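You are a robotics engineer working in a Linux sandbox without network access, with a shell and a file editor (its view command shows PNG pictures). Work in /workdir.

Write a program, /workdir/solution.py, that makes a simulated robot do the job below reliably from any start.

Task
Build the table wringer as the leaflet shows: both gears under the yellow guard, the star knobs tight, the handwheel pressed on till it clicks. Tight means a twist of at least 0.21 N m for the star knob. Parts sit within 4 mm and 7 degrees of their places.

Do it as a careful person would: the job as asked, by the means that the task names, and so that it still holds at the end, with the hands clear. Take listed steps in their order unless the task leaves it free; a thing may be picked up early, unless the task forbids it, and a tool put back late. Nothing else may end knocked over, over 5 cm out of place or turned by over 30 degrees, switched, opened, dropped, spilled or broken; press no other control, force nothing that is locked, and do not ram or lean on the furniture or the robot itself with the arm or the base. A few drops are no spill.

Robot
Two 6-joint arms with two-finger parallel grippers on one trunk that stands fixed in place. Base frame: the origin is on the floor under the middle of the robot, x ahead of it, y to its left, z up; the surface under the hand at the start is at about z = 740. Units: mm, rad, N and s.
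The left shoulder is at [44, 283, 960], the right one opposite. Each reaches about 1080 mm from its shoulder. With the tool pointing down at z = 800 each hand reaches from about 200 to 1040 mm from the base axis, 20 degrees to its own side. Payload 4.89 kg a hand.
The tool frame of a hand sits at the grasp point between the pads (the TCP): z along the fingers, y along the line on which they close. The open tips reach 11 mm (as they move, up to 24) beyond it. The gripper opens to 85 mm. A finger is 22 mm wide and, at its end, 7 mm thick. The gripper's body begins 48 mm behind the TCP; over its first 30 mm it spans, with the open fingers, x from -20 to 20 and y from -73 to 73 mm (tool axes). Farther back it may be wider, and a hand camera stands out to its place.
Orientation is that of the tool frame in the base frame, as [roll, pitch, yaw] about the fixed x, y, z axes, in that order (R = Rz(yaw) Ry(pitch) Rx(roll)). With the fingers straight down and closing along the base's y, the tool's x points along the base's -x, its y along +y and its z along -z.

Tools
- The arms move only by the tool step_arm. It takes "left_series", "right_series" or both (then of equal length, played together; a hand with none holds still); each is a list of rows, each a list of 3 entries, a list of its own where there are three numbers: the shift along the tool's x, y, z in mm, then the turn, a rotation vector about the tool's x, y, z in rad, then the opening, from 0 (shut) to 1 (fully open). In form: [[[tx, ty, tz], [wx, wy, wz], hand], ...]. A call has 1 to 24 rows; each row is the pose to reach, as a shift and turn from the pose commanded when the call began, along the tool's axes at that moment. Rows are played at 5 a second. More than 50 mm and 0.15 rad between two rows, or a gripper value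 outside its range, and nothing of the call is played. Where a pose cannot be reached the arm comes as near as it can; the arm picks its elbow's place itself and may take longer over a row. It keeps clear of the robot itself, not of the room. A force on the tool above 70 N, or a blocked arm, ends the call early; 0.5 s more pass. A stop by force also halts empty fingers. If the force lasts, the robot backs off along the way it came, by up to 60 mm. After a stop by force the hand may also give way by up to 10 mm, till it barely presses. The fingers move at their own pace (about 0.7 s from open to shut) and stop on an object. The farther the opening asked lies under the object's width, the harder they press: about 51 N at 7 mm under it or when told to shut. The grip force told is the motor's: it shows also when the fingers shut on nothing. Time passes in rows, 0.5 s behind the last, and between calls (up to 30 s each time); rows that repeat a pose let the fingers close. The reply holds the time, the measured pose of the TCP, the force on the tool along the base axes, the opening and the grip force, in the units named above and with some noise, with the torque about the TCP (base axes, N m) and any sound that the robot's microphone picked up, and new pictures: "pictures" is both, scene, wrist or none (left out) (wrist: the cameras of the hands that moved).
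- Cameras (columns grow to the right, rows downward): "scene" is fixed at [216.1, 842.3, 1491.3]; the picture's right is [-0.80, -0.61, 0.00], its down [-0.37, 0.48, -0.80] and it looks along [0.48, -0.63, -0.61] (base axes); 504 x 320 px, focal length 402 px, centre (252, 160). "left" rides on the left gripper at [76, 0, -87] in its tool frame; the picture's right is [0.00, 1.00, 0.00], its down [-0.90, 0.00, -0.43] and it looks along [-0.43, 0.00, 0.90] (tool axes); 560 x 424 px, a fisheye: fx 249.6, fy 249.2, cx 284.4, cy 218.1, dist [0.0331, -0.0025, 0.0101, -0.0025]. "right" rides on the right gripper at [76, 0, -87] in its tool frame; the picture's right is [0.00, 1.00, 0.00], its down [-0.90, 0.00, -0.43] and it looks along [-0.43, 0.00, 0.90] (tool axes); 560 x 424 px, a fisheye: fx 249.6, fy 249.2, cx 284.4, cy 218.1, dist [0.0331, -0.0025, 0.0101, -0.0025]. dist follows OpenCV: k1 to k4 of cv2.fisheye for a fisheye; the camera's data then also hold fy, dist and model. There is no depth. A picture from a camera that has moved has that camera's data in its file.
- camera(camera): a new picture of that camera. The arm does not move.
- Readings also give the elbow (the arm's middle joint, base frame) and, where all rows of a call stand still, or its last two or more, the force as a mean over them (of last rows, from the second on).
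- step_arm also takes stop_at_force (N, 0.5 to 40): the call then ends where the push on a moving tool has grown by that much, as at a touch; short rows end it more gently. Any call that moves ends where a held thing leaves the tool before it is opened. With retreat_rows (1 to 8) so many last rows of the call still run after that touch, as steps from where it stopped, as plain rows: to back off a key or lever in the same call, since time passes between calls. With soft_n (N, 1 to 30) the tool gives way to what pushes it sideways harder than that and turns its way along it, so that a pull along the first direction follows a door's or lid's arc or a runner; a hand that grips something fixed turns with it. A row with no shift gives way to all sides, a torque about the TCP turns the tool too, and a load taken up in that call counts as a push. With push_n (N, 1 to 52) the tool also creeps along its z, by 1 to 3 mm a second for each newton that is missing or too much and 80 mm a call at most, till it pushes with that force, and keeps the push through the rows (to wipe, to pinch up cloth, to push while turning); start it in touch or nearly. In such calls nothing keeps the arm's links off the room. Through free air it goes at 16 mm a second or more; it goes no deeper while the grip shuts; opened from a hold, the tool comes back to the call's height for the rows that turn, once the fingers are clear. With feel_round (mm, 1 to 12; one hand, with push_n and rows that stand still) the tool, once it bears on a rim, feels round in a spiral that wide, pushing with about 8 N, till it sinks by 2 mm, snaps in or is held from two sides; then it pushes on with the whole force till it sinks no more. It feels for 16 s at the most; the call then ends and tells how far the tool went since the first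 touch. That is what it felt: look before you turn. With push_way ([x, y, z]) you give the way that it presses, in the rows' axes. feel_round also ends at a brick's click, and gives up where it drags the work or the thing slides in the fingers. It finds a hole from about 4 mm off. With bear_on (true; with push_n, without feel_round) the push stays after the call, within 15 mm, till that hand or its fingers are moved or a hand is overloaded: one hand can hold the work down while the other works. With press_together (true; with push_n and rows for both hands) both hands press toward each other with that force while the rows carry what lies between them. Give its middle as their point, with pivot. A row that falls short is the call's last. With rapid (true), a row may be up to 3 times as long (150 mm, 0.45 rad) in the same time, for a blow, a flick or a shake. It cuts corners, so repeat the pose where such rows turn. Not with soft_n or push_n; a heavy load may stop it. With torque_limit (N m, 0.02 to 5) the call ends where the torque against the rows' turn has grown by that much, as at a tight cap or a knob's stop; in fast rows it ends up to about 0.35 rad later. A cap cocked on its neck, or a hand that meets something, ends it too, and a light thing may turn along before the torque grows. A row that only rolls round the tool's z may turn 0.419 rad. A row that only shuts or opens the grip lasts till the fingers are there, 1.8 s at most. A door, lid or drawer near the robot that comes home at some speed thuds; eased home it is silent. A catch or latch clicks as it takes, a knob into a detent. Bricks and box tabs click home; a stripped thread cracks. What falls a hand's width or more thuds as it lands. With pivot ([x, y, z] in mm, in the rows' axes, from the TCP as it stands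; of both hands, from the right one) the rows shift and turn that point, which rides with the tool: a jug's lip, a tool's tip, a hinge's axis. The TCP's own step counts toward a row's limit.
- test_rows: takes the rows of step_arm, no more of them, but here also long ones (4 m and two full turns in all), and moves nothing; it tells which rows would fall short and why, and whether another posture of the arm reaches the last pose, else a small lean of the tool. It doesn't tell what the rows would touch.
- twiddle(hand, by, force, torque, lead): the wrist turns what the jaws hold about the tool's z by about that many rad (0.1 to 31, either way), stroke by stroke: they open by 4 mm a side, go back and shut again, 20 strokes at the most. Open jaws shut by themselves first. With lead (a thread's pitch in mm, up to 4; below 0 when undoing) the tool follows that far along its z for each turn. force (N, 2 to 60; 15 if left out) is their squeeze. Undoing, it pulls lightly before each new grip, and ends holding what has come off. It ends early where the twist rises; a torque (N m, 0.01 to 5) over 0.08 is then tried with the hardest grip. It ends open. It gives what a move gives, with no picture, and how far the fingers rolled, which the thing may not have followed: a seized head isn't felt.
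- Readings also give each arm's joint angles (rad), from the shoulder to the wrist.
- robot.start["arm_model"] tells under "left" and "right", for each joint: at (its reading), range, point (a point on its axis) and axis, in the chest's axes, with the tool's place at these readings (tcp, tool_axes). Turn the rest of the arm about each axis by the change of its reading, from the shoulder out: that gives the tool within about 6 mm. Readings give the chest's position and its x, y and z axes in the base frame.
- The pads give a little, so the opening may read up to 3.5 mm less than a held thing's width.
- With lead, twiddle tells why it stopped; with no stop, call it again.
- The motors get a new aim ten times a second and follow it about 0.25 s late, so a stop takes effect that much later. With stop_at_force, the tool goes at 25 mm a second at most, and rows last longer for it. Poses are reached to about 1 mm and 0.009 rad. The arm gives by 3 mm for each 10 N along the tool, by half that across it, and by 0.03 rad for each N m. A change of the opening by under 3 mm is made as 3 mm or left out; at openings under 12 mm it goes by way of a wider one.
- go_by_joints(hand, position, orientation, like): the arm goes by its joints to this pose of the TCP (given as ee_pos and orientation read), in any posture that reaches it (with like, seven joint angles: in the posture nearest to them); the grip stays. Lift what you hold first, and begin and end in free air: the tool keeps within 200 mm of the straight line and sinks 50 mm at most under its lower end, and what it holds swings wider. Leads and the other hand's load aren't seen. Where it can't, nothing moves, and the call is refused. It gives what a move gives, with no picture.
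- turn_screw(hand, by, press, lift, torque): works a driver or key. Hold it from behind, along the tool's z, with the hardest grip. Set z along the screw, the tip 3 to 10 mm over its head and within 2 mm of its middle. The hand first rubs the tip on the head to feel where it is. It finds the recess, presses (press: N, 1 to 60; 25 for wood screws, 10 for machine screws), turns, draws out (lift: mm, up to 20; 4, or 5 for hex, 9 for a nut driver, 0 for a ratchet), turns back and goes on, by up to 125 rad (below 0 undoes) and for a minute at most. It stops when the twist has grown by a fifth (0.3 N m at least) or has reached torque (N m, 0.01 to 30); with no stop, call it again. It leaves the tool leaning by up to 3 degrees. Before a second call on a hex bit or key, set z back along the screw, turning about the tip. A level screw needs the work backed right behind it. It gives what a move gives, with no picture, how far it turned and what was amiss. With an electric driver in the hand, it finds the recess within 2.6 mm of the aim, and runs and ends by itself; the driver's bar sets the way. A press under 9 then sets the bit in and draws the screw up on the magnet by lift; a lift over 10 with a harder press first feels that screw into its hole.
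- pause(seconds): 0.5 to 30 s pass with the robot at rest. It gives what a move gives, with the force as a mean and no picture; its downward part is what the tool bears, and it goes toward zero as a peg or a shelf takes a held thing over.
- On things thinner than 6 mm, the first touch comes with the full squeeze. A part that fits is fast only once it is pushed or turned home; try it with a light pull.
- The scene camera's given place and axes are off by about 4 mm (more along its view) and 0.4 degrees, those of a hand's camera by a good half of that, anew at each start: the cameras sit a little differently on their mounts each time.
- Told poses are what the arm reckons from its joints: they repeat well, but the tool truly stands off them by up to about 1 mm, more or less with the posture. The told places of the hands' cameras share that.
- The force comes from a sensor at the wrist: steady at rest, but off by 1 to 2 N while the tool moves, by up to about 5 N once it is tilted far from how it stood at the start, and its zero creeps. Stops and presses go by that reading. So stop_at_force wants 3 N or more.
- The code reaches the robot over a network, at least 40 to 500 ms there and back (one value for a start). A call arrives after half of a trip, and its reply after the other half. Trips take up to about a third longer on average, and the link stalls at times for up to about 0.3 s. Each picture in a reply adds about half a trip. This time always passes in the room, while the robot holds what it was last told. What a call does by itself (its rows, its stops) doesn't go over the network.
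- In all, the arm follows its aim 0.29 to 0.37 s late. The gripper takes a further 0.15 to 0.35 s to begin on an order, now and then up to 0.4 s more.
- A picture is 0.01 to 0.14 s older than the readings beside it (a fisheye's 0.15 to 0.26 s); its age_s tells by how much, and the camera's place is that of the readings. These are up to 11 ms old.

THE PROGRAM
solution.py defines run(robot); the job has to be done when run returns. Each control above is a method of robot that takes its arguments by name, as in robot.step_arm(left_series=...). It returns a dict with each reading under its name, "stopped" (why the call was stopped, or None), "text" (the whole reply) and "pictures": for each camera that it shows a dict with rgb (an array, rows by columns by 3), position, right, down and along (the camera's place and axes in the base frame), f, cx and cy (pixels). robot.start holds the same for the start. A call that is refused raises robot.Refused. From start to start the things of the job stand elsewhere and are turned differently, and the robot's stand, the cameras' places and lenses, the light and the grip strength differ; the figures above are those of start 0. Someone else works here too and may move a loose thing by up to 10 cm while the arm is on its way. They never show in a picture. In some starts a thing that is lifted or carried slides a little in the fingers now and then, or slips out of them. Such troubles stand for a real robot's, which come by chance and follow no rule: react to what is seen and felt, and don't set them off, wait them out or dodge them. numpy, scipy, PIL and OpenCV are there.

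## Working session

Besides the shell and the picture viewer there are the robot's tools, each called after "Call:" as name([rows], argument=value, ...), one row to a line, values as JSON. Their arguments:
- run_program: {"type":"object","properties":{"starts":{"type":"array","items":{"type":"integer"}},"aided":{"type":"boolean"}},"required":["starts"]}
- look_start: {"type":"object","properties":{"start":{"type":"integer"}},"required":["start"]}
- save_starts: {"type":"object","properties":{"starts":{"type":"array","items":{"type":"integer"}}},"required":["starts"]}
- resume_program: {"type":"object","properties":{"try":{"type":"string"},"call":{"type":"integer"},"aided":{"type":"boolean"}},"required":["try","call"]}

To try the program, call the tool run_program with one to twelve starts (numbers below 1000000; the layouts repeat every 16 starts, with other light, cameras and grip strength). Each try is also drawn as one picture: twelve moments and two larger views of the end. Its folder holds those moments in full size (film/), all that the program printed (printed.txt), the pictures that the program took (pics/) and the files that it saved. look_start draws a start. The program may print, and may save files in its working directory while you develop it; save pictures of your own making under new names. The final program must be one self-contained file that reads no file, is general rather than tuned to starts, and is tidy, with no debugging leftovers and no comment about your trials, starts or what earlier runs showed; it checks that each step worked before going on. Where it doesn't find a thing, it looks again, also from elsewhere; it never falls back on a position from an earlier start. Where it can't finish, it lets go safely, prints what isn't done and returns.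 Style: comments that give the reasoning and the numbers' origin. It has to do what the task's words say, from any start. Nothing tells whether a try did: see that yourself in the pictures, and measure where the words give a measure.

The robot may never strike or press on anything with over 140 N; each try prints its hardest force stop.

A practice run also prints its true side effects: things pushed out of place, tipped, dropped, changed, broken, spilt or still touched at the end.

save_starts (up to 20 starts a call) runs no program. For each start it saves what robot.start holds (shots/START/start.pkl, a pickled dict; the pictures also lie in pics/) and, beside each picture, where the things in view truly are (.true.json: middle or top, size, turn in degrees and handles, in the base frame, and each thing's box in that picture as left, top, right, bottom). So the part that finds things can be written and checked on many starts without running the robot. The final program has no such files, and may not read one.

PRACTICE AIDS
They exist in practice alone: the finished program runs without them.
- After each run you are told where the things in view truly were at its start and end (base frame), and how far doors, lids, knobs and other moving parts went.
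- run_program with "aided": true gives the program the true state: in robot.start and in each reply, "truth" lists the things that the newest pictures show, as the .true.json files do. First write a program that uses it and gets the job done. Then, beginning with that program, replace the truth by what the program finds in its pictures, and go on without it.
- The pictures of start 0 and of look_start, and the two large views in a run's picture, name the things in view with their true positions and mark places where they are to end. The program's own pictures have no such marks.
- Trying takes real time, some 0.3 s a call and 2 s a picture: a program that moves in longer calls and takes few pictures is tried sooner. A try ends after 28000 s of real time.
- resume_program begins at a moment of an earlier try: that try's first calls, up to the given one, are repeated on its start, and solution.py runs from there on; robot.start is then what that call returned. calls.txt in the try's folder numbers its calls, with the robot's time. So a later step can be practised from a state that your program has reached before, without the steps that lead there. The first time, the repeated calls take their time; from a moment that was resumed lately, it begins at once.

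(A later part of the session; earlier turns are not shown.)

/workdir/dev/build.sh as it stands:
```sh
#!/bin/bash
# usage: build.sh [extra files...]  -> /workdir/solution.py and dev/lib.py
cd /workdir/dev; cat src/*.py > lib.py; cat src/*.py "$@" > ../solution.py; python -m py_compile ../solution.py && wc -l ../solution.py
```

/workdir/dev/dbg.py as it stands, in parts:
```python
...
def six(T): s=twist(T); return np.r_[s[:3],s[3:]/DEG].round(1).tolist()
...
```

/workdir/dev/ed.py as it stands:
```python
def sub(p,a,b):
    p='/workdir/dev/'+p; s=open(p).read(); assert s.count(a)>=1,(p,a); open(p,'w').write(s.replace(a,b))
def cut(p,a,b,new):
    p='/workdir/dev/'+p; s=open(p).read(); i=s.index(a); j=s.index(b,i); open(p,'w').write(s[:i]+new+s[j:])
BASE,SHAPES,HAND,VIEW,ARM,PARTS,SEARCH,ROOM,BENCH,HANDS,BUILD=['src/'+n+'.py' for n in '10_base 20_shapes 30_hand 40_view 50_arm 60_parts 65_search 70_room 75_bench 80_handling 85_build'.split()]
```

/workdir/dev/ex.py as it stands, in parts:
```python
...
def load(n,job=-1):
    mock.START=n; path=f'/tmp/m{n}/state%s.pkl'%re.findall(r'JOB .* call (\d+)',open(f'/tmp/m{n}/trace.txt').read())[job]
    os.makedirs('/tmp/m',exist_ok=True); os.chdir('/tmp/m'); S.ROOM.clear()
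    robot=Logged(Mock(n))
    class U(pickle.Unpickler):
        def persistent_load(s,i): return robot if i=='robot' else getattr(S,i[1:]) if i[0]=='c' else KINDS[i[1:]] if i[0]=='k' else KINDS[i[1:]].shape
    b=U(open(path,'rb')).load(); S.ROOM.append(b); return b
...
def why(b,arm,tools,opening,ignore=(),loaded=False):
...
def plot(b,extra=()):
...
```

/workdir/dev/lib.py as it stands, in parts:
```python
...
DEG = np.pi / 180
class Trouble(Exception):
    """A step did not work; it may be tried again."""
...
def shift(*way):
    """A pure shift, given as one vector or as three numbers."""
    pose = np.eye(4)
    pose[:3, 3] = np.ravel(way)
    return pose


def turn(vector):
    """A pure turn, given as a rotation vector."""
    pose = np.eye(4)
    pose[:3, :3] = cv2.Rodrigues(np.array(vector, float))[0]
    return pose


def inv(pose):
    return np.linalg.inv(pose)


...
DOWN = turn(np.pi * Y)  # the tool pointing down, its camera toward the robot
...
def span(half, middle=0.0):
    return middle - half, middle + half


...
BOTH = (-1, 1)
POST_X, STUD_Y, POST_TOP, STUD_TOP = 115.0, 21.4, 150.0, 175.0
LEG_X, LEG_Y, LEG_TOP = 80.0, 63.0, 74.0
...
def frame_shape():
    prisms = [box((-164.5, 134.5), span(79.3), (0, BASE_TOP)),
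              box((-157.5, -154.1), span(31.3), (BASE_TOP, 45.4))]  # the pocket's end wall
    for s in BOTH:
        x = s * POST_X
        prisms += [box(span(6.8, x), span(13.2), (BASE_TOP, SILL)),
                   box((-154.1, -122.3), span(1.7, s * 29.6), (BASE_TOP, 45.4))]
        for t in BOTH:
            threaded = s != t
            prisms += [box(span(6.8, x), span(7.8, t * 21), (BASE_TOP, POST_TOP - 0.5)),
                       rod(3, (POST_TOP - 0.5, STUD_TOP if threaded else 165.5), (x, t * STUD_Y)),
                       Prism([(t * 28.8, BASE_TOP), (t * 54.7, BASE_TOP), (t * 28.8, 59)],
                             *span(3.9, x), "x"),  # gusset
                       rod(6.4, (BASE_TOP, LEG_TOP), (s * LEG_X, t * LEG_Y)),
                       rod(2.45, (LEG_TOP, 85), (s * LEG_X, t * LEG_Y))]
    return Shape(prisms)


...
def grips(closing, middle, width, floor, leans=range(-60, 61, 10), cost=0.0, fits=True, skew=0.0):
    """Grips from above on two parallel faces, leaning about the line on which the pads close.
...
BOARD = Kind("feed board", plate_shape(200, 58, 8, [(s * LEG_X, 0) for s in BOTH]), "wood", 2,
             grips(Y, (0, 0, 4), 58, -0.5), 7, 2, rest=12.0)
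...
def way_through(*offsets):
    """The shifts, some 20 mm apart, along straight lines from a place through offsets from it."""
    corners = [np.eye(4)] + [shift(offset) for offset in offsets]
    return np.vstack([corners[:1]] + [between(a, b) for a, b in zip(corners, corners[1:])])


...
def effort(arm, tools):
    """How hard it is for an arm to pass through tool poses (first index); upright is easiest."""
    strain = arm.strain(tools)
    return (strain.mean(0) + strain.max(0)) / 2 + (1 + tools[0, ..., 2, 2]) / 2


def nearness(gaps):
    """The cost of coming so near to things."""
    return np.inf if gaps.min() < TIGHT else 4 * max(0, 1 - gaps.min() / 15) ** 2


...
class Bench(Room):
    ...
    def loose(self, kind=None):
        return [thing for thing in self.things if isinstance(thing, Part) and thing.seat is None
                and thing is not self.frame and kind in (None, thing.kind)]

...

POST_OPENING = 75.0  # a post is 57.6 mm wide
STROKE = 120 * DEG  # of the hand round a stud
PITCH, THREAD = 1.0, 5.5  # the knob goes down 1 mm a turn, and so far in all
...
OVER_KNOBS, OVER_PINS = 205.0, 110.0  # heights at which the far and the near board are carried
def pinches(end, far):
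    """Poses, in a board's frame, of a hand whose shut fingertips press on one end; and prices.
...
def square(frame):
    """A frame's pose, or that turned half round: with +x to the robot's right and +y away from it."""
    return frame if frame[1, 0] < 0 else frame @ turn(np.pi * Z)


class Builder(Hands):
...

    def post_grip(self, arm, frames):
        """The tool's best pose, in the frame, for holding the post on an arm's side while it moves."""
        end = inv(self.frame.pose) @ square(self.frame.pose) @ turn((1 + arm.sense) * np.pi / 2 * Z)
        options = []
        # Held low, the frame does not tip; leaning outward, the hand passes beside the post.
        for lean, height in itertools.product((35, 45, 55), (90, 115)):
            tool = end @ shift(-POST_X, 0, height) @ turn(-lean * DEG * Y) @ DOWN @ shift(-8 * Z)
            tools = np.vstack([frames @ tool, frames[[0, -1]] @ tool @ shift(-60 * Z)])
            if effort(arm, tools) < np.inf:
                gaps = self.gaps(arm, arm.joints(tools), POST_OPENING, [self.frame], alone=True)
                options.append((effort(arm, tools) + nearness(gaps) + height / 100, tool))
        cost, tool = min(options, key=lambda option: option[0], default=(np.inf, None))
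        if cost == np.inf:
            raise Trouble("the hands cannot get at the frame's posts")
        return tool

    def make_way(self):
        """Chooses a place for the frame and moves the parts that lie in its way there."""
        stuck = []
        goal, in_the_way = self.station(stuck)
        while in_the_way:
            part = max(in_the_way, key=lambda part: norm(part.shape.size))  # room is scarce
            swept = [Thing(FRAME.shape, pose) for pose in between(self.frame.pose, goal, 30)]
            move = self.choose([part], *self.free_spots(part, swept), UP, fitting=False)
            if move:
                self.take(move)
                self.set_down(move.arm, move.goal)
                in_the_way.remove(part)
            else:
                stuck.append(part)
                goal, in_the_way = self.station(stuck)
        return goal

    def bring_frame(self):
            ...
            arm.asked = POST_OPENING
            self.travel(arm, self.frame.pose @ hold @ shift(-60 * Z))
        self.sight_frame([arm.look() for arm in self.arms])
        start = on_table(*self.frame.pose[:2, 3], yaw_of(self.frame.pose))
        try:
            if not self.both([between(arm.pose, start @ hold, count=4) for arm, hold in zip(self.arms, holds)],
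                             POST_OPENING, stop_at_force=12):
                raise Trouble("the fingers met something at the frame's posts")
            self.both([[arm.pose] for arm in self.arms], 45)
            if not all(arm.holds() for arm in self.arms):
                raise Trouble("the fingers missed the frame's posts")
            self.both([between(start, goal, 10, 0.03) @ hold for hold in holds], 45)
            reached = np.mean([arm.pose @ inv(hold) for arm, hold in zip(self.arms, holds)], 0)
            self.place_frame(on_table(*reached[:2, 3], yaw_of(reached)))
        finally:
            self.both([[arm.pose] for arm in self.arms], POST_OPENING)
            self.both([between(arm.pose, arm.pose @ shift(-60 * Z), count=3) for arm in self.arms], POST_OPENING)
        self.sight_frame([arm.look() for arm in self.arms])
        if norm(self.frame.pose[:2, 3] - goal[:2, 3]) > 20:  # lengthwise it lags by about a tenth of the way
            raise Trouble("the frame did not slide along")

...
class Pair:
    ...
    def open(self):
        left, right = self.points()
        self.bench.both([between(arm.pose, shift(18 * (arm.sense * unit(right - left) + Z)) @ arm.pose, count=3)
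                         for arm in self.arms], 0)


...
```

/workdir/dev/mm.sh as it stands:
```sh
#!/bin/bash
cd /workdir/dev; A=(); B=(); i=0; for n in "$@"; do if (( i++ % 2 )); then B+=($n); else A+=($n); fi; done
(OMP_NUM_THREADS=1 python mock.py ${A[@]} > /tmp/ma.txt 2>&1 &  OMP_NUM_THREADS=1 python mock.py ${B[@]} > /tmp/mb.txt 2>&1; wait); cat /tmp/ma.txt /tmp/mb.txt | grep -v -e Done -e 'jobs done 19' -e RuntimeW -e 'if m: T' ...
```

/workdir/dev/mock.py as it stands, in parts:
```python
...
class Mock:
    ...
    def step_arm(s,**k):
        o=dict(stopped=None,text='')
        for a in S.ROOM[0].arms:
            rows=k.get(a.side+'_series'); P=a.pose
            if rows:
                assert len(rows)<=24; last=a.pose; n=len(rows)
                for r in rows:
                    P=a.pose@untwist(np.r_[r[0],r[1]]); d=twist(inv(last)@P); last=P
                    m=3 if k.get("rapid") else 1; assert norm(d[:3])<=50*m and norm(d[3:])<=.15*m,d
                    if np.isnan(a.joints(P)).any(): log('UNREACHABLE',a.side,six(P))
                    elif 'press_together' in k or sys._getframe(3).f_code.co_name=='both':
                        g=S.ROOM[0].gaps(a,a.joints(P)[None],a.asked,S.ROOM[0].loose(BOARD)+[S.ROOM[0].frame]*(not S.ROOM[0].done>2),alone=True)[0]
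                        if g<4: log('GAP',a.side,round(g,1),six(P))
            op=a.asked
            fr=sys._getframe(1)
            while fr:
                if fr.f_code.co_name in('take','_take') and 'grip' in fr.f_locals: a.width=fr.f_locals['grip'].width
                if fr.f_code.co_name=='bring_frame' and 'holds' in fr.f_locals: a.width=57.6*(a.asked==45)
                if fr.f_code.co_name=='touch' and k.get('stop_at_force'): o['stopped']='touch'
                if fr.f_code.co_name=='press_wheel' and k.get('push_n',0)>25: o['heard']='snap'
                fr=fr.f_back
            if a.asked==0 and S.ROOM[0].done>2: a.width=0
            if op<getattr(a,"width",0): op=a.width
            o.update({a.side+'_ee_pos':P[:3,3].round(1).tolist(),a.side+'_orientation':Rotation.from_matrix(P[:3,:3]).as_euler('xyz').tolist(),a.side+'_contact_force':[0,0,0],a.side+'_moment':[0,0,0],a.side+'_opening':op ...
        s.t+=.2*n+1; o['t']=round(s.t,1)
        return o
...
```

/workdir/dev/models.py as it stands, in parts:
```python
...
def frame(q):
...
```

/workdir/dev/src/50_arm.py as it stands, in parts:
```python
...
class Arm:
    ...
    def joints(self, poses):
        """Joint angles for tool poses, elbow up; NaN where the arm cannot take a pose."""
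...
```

```bash
cd /workdir/dev; cat ex.py | head -30; cat > t.py <<'EOF'
from ex import *
for n in (1,3,5,6,8,11):
    b=load(n,1); F=b.frame.pose
    for arm in b.arms:
        end = inv(F) @ square(F) @ turn((1 + arm.sense) * np.pi / 2 * Z); out=[]
        for lean in (0,20,35,45,55,70):
          for roll in (0,np.pi):
            tool = F@end @ shift(-POST_X, 0, 100) @ turn(-lean * DEG * Y) @ DOWN @ shift(-8 * Z)@turn(roll*Z)
            out.append(f"{arm.joints(tool)[2]:.2f}/{arm.joints(tool@shift(-60*Z))[2]:.2f}")
        print(n,arm.side,six(F)[:2],*out)
print(arm.upper,arm.fore,arm.wrist,arm.hand,arm.aside,arm.foot)
EOF
python t.py
```

```text
# helpers to look into the mock's last checkpoint of a layout
import mock,sys,os,glob
from mock import *
import re
def load(n,job=-1):
    mock.START=n; path=f'/tmp/m{n}/state%s.pkl'%re.findall(r'JOB .* call (\d+)',open(f'/tmp/m{n}/trace.txt').read())[job]
    os.makedirs('/tmp/m',exist_ok=True); os.chdir('/tmp/m'); S.ROOM.clear()
    robot=Logged(Mock(n))
    class U(pickle.Unpickler):
        def persistent_load(s,i): return robot if i=='robot' else getattr(S,i[1:]) if i[0]=='c' else KINDS[i[1:]] if i[0]=='k' else KINDS[i[1:]].shape
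    b=U(open(path,'rb')).load(); S.ROOM.append(b); return b
def nm(t): return getattr(getattr(t,'kind',None),'name','stand')
def why(b,arm,tools,opening,ignore=(),loaded=False):
    J=arm.joints(np.reshape(tools,(-1,4,4)))
    if np.isnan(J).any(): return 'unreachable'
    B=arm.balls(J,opening,loaded); H=hand_balls(round(opening)); out=[]
    for t in b.things+['table']:
        if t in ignore or t is arm.load: continue
        g=(B[...,2]-B[...,3]-TABLE+2) if t=='table' else t.gaps(B); g=g+3*(B[...,3]<6.5); i=np.unravel_index(g.argmin(),g.shape)
        out.append((float(round(g.min(),1)),t if t=='table' else nm(t),H[i[1]].round().tolist() if i[1]<len(H) else f'link{i[1]-len(H)}'))
    return sorted(out)[:2],'elbow %.2f'%J[:,2].min()
def plot(b,extra=()):
    im=np.full((700,1300,3),255,np.uint8); px=lambda p:np.c_[650-p[:,1],1200-p[:,0]].round().astype(np.int32)
    for t in sorted(b.things,key=lambda t:t.middle[2]):
        for p in t.shape.solids: cv2.polylines(im,[cv2.convexHull(px(carry(t.pose,p.corners)))],True,(0,0,0),1)
        cv2.putText(im,nm(t)[:6],tuple(px(t.middle[None])[0].tolist()),0,.4,(255,0,0))
    for x in range(600,1200,100): cv2.putText(im,str(x),(0,1200-x),0,.4,(0,0,255))
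    for y in range(-600,601,100): cv2.putText(im,str(y),(650-y,695),0,.4,(0,0,255))
    return im
1 left [948.6, 72.1] 0.31/nan 0.31/nan 0.62/0.58 0.62/0.58 0.75/0.75 0.75/0.75 0.81/0.82 0.81/0.82 0.85/0.86 0.85/0.86 0.86/0.86 0.86/0.86
1 right [948.6, 72.1] nan/nan nan/nan nan/nan nan/nan nan/nan nan/nan nan/nan nan/nan nan/nan nan/nan nan/nan nan/nan
3 left [918.6, -8.3] nan/nan nan/nan nan/nan nan/nan nan/nan nan/nan nan/nan nan/nan nan/nan nan/nan nan/nan nan/nan
3 right [918.6, -8.3] 0.61/0.50 0.61/0.50 0.95/0.95 0.95/0.95 1.11/1.16 1.11/1.16 1.19/1.25 1.19/1.25 1.23/1.32 1.23/1.32 1.23/1.35 1.23/1.35
5 left [986.7, -80.8] nan/nan nan/nan nan/nan nan/nan nan/nan nan/nan nan/nan nan/nan nan/nan nan/nan nan/nan nan/nan
5 right [986.7, -80.8] nan/nan nan/nan 0.36/0.30 0.36/0.30 0.57/0.58 0.57/0.58 0.65/0.68 0.65/0.68 0.70/0.74 0.70/0.74 0.74/0.77 0.74/0.77
6 left [931.4, -8.6] 0.37/0.14 0.37/0.14 0.78/0.78 0.78/0.78 0.95/1.00 0.95/1.00 1.03/1.10 1.03/1.10 1.08/1.16 1.08/1.16 1.09/1.21 1.09/1.21
6 right [931.4, -8.6] nan/nan nan/nan nan/nan nan/nan nan/nan nan/nan nan/nan nan/nan nan/nan nan/nan nan/nan nan/nan
8 left [961.3, -139.9] nan/nan nan/nan nan/nan nan/nan nan/0.11 nan/0.11 0.27/0.45 0.27/0.45 0.41/0.58 0.41/0.58 0.42/0.65 0.42/0.65
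8 right [961.3, -139.9] nan/nan nan/nan nan/nan nan/nan nan/nan nan/nan nan/nan nan/nan nan/nan nan/nan nan/nan nan/nan
11 left [903.4, 67.4] 0.35/nan 0.35/nan 0.34/nan 0.34/nan 0.26/nan 0.26/nan 0.11/nan 0.11/nan nan/nan nan/nan nan/nan nan/nan
11 right [903.4, 67.4] 0.42/0.25 0.42/0.25 0.85/0.86 0.85/0.86 1.03/1.09 1.03/1.09 1.11/1.19 1.11/1.19 1.16/1.26 1.16/1.26 1.15/1.29 1.15/1.29
425.0125964633791 392.027575157051 99.97667000000006 242.02799 134.16612999999995 [  59.73 -420.02  960.  ]
```

```bash
cd /workdir/dev; cat > e.py <<'EOF'
from ed import *
cut(BUILD,'''    def post_grip(''','''    def make_way''','''    def post_grip(self, arm, frames):
        """The tool's best pose, in the frame, for holding the post on an arm's side while it moves."""
        upright, options = inv(self.frame.pose) @ square(self.frame.pose), []
        # By the near cheek of the post's slot; leaning so far, the palm stays in front of it.
        for grip in grips(X, (arm.sense * POST_X, -15, 110), POST_WIDTH, 0, (40, 50, 60)):
            tool = upright @ grip.pose
            tools = np.vstack([frames @ tool, frames[[0, -1]] @ tool @ shift(-60 * Z)])
            if effort(arm, tools) < np.inf:
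                gaps = self.gaps(arm, arm.joints(tools), POST_WIDTH + 20, [self.frame], alone=True)
                options.append((grip.cost + effort(arm, tools) + nearness(gaps), tool))
        cost, tool = min(options, key=lambda option: option[0], default=(np.inf, None))
        if cost == np.inf:
            raise Trouble("the hands cannot get at the frame's posts")
        return tool

''')
sub(BUILD,'POST_OPENING = 75.0  # a post is 57.6 mm wide\n','')
sub(BUILD,'POST_OPENING','POST_WIDTH + 20')
sub(BUILD,'for arm in self.arms], 45)','for arm in self.arms], 0)')
sub(BUILD,'for hold in holds], 45)','for hold in holds], 0)')
sub(BUILD,'# lengthwise it lags by about a tenth of the way','# it lags by about a tenth of the way')
sub(SHAPES,'POST_X, STUD_Y, POST_TOP, STUD_TOP = 115.0, 21.4, 150.0, 175.0','POST_X, POST_WIDTH, POST_TOP = 115.0, 13.6, 150.0\nSTUD_Y, STUD_TOP = 21.4, 175.0')
sub(SHAPES,'span(6.8, x)','span(POST_WIDTH / 2, x)')
EOF
python e.py; ./build.sh dbg.py; sed -i "s/a.width=57.6\*(a.asked==45)/a.width=13/" mock.py; ./mm.sh 0 1 2 3 4 5 6 7 8 9 10 11 12 13 14 15 2>&1 | cut -c1-260
```

```text
1971 ../solution.py
0  STATION [873.4, 24.2, -100.0] -> [830.0, 25.0, -90.0] clear [] 31s t=494.0
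     bron:l4.0/50d20 bron:l4.0/20d66 drip:l2.0/10 crea:l0.1/7 blue:l0.0/8 blac:l1.1/10 blac:r1.1/10 spri:l1.6/10 spri:l2.0/20 guar:l1.2/30 top :l0.9/10 knob:l1.8/0 knob:r1.8/0 boar:r3.1/10 boar:r2.7/10 hand:r1.6/50
2  STATION [861.3, -60.1, 85.0] -> [850.0, 50.0, 90.0] clear [] 41s t=536.4
     bron:l4.4/30d66 bron:l4.2/0d66 drip:l2.6/10 crea:l0.2/22 blue:l0.1/8 blac:r1.1/10 blac:r1.9/30 spri:r1.8/0 spri:l1.6/10 guar:r1.1/30 top :l0.8/10 knob:l2.4/20 knob:l1.8/0 boar:r4.4/10 boar:r3.3/10 hand:r2.2/50
4  STATION [892.7, 16.2, -99.0] -> [860.0, 50.0, -90.0] clear [] 29s t=496.0
     bron:l4.0/10d66 bron:l4.1/20d66 drip:l2.7/10 crea:l0.1/7 blue:l0.1/8 blac:r2.0/40 blac:r1.1/10 spri:l1.6/10 spri:r2.0/20 guar:l0.8/20 top :l0.9/20 knob:l1.9/0 knob:l2.6/20 boar:r4.0/10 boar:r2.7/10 hand:r1.6/50
6  STATION [931.4, -8.6, -77.0] -> [860.0, 75.0, -90.0] clear ['guard'] 29s t=521.8
     guar:l0.2/10 bron:l4.0/10d66 bron:l4.3/20d66 drip:l2.0/10 crea:l0.1/7 blue:l0.0/8 blac:r2.2/40 blac:r1.1/10 spri:l1.6/10 spri:l2.4/20 guar:l0.8/20 top :l0.8/10 knob:l1.8/0 knob:l2.3/20 boar:r4.0/20 boar:r2.6/10 hand:r1.6/50
8  STATION [961.3, -139.9, -85.0] -> [910.0, 25.0, -90.0] clear ['star knob'] 40s t=578.8
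     knob:l1.4/20 bron:l4.1/10d66 bron:l5.2/20d-36 bron:r4.1/20d66 drip:l6.7/10 drip:l3.9/30 crea:l0.1/23 blue:l0.5/15 blac:r2.3/40 blac:r1.2/20 spri:l1.6/10 spri:l2.9/30 guar:l1.4/20 top :l1.6/30 knob:l2.6/20 knob:r3.0/30 boar:r6.3/10 boar:r2.5/10 hand:r1.6/5
10  STATION [882.1, -91.7, -78.0] -> [830.0, 0.0, -90.0] clear [] 33s t=518.4
     bron:l4.0/10d66 bron:l4.7/30d66 drip:l2.0/10 crea:l0.1/7 blue:l0.1/8 blac:r1.3/20 blac:r1.7/30 spri:l1.6/10 spri:r2.0/20 guar:l1.4/10 guar:l0.8/20 top :l0.8/10 knob:l1.8/0 knob:l2.8/20 boar:r2.5/10 boar:r2.5/10 hand:r1.6/50
12  STATION [890.8, -124.9, -83.0] -> [860.0, 0.0, -83.0] clear ['bronze block'] 34s t=551.4
     bron:l1.8/20d-36 bron:l4.0/10d66 bron:l5.4/20d-36 bron:l4.0/50d20 drip:l2.8/10 crea:l0.2/15 blue:r0.3/8 blac:l1.1/10 blac:r1.1/10 spri:l1.6/10 spri:r2.0/20 guar:l3.0/50 top :l0.8/20 knob:l1.9/10 knob:r1.8/0 boar:r3.3/10 boar:r2.4/10 hand:r1.6/50
14  STATION [865.9, -50.1, 98.0] -> [840.0, -25.0, 90.0] clear [] 43s t=576.8
     bron:l4.3/30d66 bron:l4.2/10d66 drip:l2.0/10 crea:r0.2/8 blue:r0.3/8 blac:r1.1/10 blac:r1.8/20 spri:r1.7/0 spri:l1.6/10 guar:l1.1/0 guar:r0.8/20 top :l0.9/20 knob:r1.9/10 knob:l1.9/10 boar:r2.7/10 boar:r2.5/10 hand:r2.1/50
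1  STATION [948.6, 72.1, -84.0] -> [920.0, 25.0, -90.0] clear [] 46s t=556.2
     bron:l4.0/50d20 bron:l4.0/50d20 drip:l4.8/20 drip:l3.7/30 crea:l0.2/22 blue:l0.5/23 blac:r2.6/50 blac:r1.4/20 spri:l1.7/10 spri:l3.3/30 guar:l2.1/20 top :l1.8/40 knob:l2.9/20 knob:l3.2/20 knob:r2.3/10 boar:r7.0/20 boar:r2.8/30 hand:r1.6/50
3  STATION [918.6, -8.3, -107.0] -> [850.0, 0.0, -90.0] clear [] 35s t=525.6
     bron:r4.0/50d20 bron:r4.2/0d66 drip:l3.1/20 drip:l2.5/10 crea:l0.1/15 blue:l0.2/7 blac:r1.7/30 blac:r1.4/10 spri:l1.6/10 spri:l2.4/20 guar:l0.9/10 top :l0.9/20 knob:l1.9/10 knob:l3.4/30 boar:r4.5/10 boar:r3.5/10 hand:r1.6/50
     GAP right 3.9 [632.7, -142.2, 774.1, 37.3, 160.3, 50.5]
     GAP right 3.9 [632.7, -142.2, 774.1, 37.3, 160.3, 50.5]
     GAP right 3.9 [632.7, -142.2, 774.1, 37.3, 160.3, 50.5]
     GAP right 3.9 [632.7, -142.2, 774.1, 37.3, 160.3, 50.5]
   TROUBLE no grip brings a feed board to its place
Not done: far feed board call 231
jobs done 15 of 19
5  STATION [986.7, -80.8, -99.0] -> [910.0, 50.0, -90.0] clear ['black block', 'bronze block', 'drip pan', 'spring', 'spring'] 33s t=467.6
     drip:l2.4/20 blac:r0.2/10 bron:l1.9/20d-36 spri:l1.2/20 spri:l1.3/20 bron:l4.0/50d20 bron:l4.3/30d66 drip:l5.9/10 drip:l2.6/20 crea:l0.1/23 blue:l0.3/15 blac:l1.3/20 blac:r1.6/20 spri:l1.6/10 spri:r2.0/20 guar:l1.4/20 top :l1.4/30 knob:l2.4/20 knob:r3.4/3
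7  STATION [867.8, -40.0, 87.0] -> [860.0, 25.0, 90.0] clear [] 45s t=567.2
     bron:l4.0/50d20 bron:l4.0/10d66 drip:l2.0/10 crea:l0.2/15 blue:l0.7/8 blac:r1.1/10 blac:l1.2/10 spri:r1.8/0 spri:l1.6/10 guar:l2.5/30 guar:r0.8/20 top :l0.9/20 knob:r2.9/30 knob:l1.9/10 boar:r3.5/10 boar:r2.7/10 hand:r2.1/50
9  STATION [854.0, -122.0, -94.0] -> [840.0, -50.0, -90.0] clear ['bronze block'] 38s t=554.0
     bron:l1.6/20d-36 bron:l4.0/50d20 bron:l5.0/20d-36 bron:r4.0/50d20 drip:l2.3/10 crea:l0.1/15 blue:r0.0/8 blac:r1.2/20 blac:r1.1/10 spri:l1.6/10 spri:r2.6/30 guar:l0.8/20 top :l0.9/20 knob:l1.9/10 knob:r1.8/0 boar:r2.6/10 boar:r2.5/20 hand:r1.6/50
11  STATION [903.4, 67.4, -104.0] -> [870.0, 75.0, -90.0] clear [] 27s t=512.4
     bron:l4.0/50d20 bron:l4.0/50d20 drip:l1.9/10 crea:l0.1/7 blue:l0.3/7 blac:l1.1/10 blac:r1.1/10 spri:l1.6/10 spri:l2.0/20 guar:l1.9/30 guar:l0.8/20 top :l0.9/20 knob:l1.9/10 knob:l2.4/20 boar:r3.6/10 boar:r2.5/10 hand:r1.6/50
13  STATION [851.8, -39.0, -87.0] -> [820.0, 0.0, -90.0] clear [] 34s t=526.4
     bron:l4.0/10d66 bron:r6.9/40d-36 bron:r4.3/10d66 drip:l2.4/0 crea:l0.2/7 blue:r0.0/7 blac:r1.2/20 blac:r1.1/10 spri:l1.6/10 spri:r1.6/0 guar:l0.8/20 top :l0.8/10 knob:l1.8/0 knob:r2.3/20 boar:r2.5/10 boar:r2.5/10 hand:r1.6/50
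15  STATION [847.7, -3.0, -91.0] -> [847.7, -3.0, -91.0] clear [] 35s t=530.2
     bron:l4.5/20d66 bron:l9.0/42d-36 bron:r4.1/20d66 drip:l2.0/10 crea:l0.1/15 blue:r0.1/15 blac:l1.2/20 blac:r1.2/20 spri:l1.6/10 spri:l2.3/20 guar:l1.9/20 guar:l1.1/10 top :l0.9/20 knob:l1.9/10 knob:l3.3/30 boar:r2.8/10 boar:r2.7/10 hand:r1.6/50
```

```bash
cd /workdir/dev; cat > t.py <<'EOF'
from ex import *
import time
ims=[]
for n in (5,1,8):
    b=load(n,15); F=b.frame.pose; ims.append(plot(b)[50:650,200:1100])
    seat = square(F) @ shift(0, LEG_Y, LEG_TOP)
    for arm in b.arms:
        holds,prices=pinches(arm.sense,True)
        for h,p in zip(holds,prices):
            tools = np.vstack([way_through((OVER_KNOBS-LEG_TOP) * Z), way_through(20 * (arm.sense * seat[:3, 0] + Z))]) @ seat @ h
            print(n,arm.side,round(p,2),why(b,arm,tools,0,b.loose(BOARD)))
cv2.imwrite('/workdir/view/a.png',np.vstack([np.hstack(ims[:2]),np.hstack([ims[2],ims[2]*0])]))
EOF
python t.py
```

```text
5 left 0.09 unreachable
5 left 0.3 ([(3.5, 'star knob', [6.0, -55.0, -63.0, 8.0]), (11.7, 'top bar', [6.0, -55.0, -63.0, 8.0])], 'elbow 0.50')
5 left 0.29 unreachable
5 left 0.5 ([(0.1, 'star knob', [6.0, -55.0, -63.0, 8.0]), (10.7, 'top bar', [6.0, -48.0, -54.0, 8.0])], 'elbow 0.49')
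5 left 0.44 unreachable
5 left 0.65 ([(1.0, 'star knob', [6.0, -55.0, -63.0, 8.0]), (10.3, 'top bar', [6.0, -48.0, -54.0, 8.0])], 'elbow 0.46')
5 left 0.57 unreachable
5 left 0.78 ([(-7.9, 'star knob', [7.0, -28.0, -84.0, 14.0]), (7.6, 'frame', [7.0, -28.0, -84.0, 14.0])], 'elbow 0.41')
5 right 0.09 unreachable
5 right 0.3 ([(11.7, 'top bar', [6.0, 55.0, -63.0, 8.0]), (13.6, 'frame', [5.0, 6.0, 18.0, 6.0])], 'elbow 0.35')
5 right 0.29 unreachable
5 right 0.5 ([(10.7, 'top bar', [6.0, 48.0, -54.0, 8.0]), (13.1, 'frame', [6.0, 40.0, -44.0, 8.0])], 'elbow 0.28')
5 right 0.44 unreachable
5 right 0.65 ([(10.3, 'top bar', [6.0, 48.0, -54.0, 8.0]), (12.7, 'frame', [6.0, 40.0, -44.0, 8.0])], 'elbow 0.16')
5 right 0.57 unreachable
5 right 0.78 unreachable
1 left 0.09 unreachable
1 left 0.3 ([(8.5, 'star knob', [6.0, -55.0, -63.0, 8.0]), (11.7, 'top bar', [6.0, -55.0, -63.0, 8.0])], 'elbow 0.36')
1 left 0.29 unreachable
1 left 0.5 ([(1.2, 'star knob', [6.0, -55.0, -63.0, 8.0]), (10.7, 'top bar', [6.0, -48.0, -54.0, 8.0])], 'elbow 0.33')
1 left 0.44 unreachable
1 left 0.65 ([(-2.5, 'star knob', [6.0, -55.0, -63.0, 8.0]), (10.3, 'top bar', [6.0, -48.0, -54.0, 8.0])], 'elbow 0.28')
1 left 0.57 unreachable
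1 left 0.78 ([(-2.5, 'star knob', [7.0, -28.0, -84.0, 14.0]), (7.6, 'frame', [7.0, -28.0, -84.0, 14.0])], 'elbow 0.17')
1 right 0.09 unreachable
1 right 0.3 ([(11.7, 'top bar', [6.0, 55.0, -63.0, 8.0]), (13.6, 'frame', [5.0, 6.0, 18.0, 6.0])], 'elbow 0.26')
1 right 0.29 unreachable
1 right 0.5 ([(10.7, 'top bar', [6.0, 48.0, -54.0, 8.0]), (13.1, 'frame', [6.0, 40.0, -44.0, 8.0])], 'elbow 0.18')
1 right 0.44 unreachable
1 right 0.65 unreachable
1 right 0.57 unreachable
1 right 0.78 unreachable
8 left 0.09 unreachable
8 left 0.3 ([(6.7, 'star knob', [6.0, -55.0, -63.0, 8.0]), (11.7, 'top bar', [6.0, -55.0, -63.0, 8.0])], 'elbow 0.48')
8 left 0.29 unreachable
8 left 0.5 ([(2.4, 'star knob', [6.0, -55.0, -63.0, 8.0]), (10.7, 'top bar', [6.0, -48.0, -54.0, 8.0])], 'elbow 0.46')
8 left 0.44 unreachable
8 left 0.65 ([(-1.1, 'star knob', [6.0, -55.0, -63.0, 8.0]), (10.3, 'top bar', [6.0, -48.0, -54.0, 8.0])], 'elbow 0.42')
8 left 0.57 unreachable
8 left 0.78 ([(-3.8, 'star knob', [7.0, -28.0, -84.0, 14.0]), (7.6, 'frame', [7.0, -28.0, -84.0, 14.0])], 'elbow 0.35')
8 right 0.09 unreachable
8 right 0.3 ([(11.7, 'top bar', [6.0, 55.0, -63.0, 8.0]), (13.6, 'frame', [5.0, 6.0, 18.0, 6.0])], 'elbow 0.40')
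8 right 0.29 unreachable
8 right 0.5 ([(10.7, 'top bar', [6.0, 48.0, -54.0, 8.0]), (13.1, 'frame', [6.0, 40.0, -44.0, 8.0])], 'elbow 0.36')
8 right 0.44 unreachable
8 right 0.65 ([(10.3, 'top bar', [6.0, 48.0, -54.0, 8.0]), (12.7, 'frame', [6.0, 40.0, -44.0, 8.0])], 'elbow 0.28')
8 right 0.57 unreachable
8 right 0.78 ([(7.8, 'star knob', [80.0, 6.0, -101.0, 20.0]), (8.0, 'top bar', [9.0, 11.0, -59.0, 11.0])], 'elbow 0.12')
```

View /workdir/view/a.png

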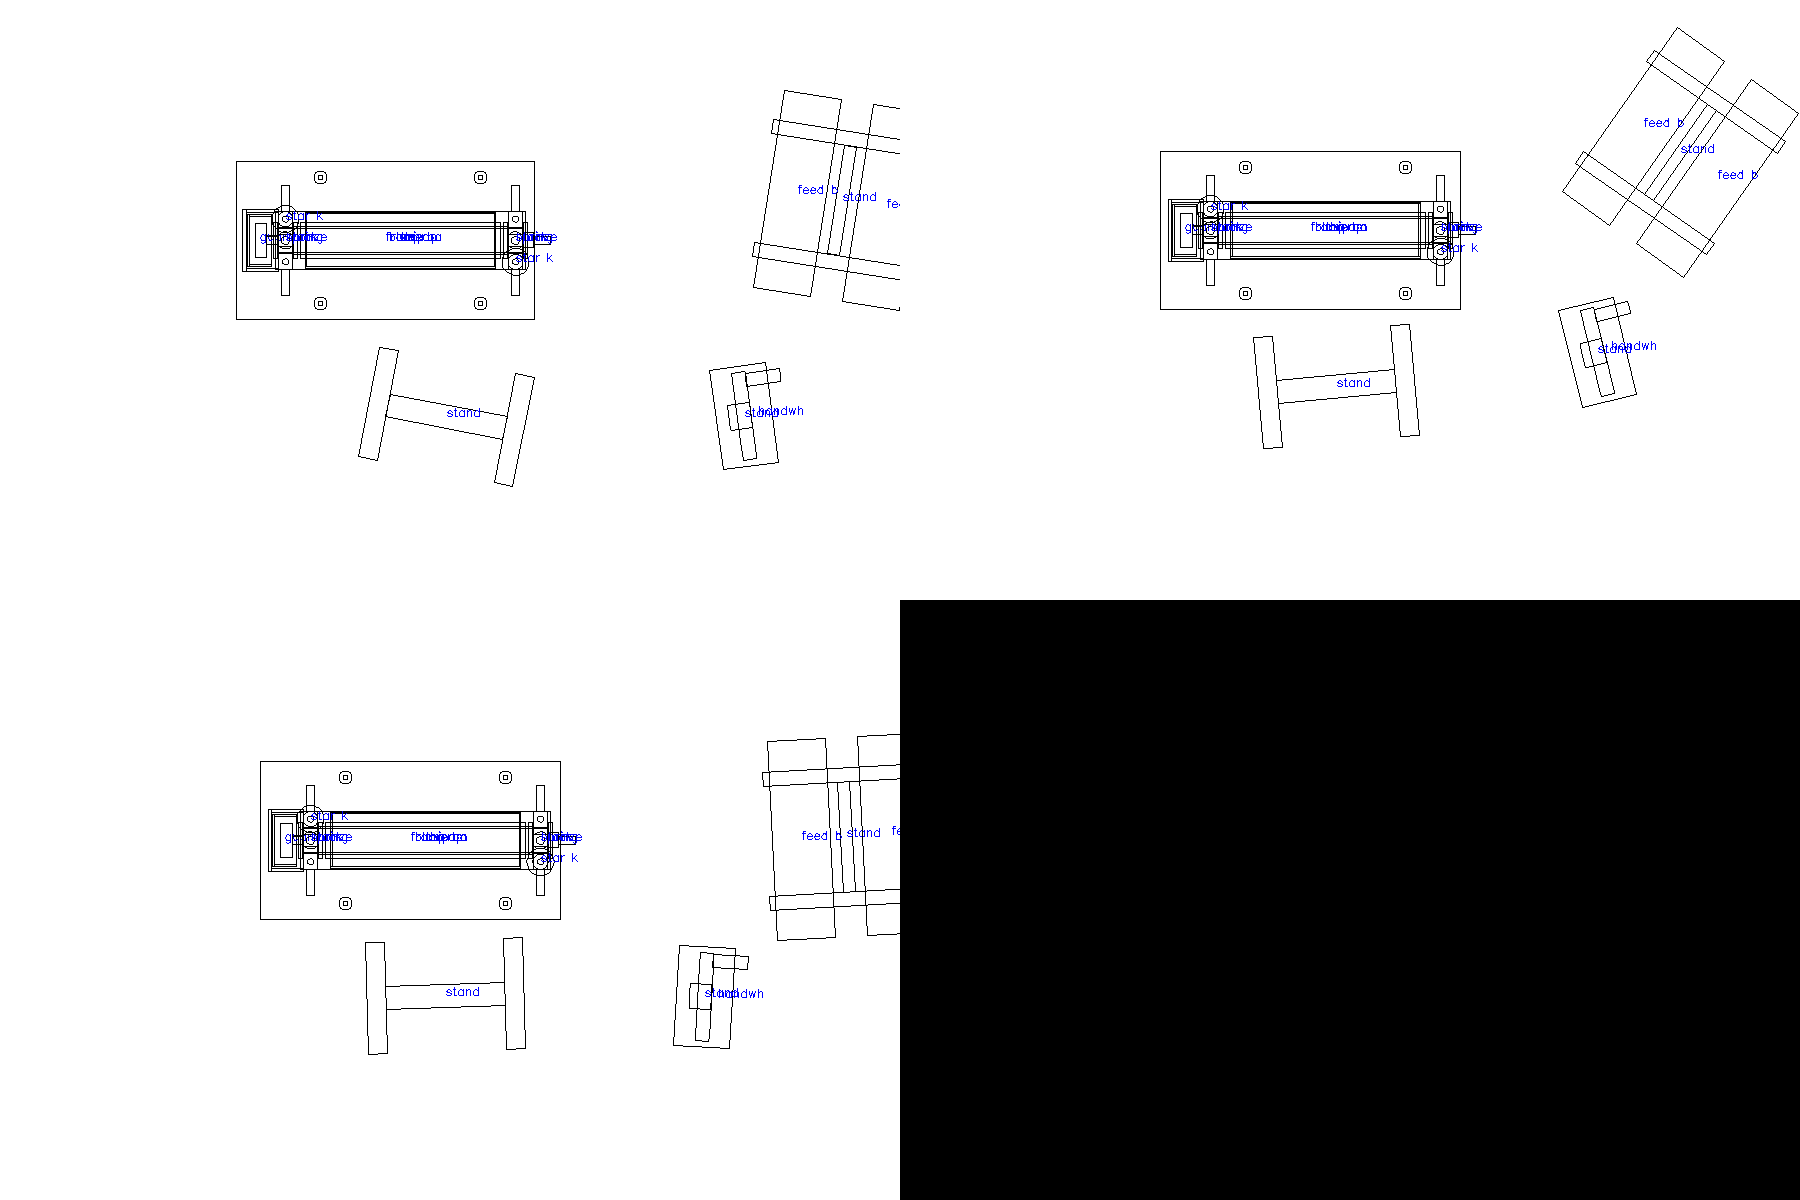

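```bash
cd /workdir/dev; ls; wc -l src/*.py; cat build.sh mm.sh
```

```text
build.sh
dbg.py
e.py
ed.py
eng.py
ex.py
fr.pkl
geo.py
lay.py
lib.py
mm.sh
mock.py
models.py
pf.py
sheet.py
show.py
show2.py
src
src_old
t.py
t_guard.py
tr.py
trace.txt
views.txt
views_survey13.txt
vw.py
wheels.pkl
x1.py
xlib.py
   94 src/10_base.py
  207 src/20_shapes.py
   43 src/30_hand.py
  211 src/40_view.py
  156 src/50_arm.py
  120 src/60_parts.py
   71 src/65_search.py
  201 src/70_room.py
  187 src/75_bench.py
   86 src/80_handling.py
  507 src/85_build.py
 1883 total
#!/bin/bash
# usage: build.sh [extra files...]  -> /workdir/solution.py and dev/lib.py
cd /workdir/dev; cat src/*.py > lib.py; cat src/*.py "$@" > ../solution.py; python -m py_compile ../solution.py && wc -l ../solution.py
#!/bin/bash
cd /workdir/dev; A=(); B=(); i=0; for n in "$@"; do if (( i++ % 2 )); then B+=($n); else A+=($n); fi; done
(OMP_NUM_THREADS=1 python mock.py ${A[@]} > /tmp/ma.txt 2>&1 &  OMP_NUM_THREADS=1 python mock.py ${B[@]} > /tmp/mb.txt 2>&1; wait); cat /tmp/ma.txt /tmp/mb.txt | grep -v -e Done -e 'jobs done 19' -e RuntimeW -e 'if m: T' | sed 's/, 740.0, -\?0.0, -\?0.0//g'
```

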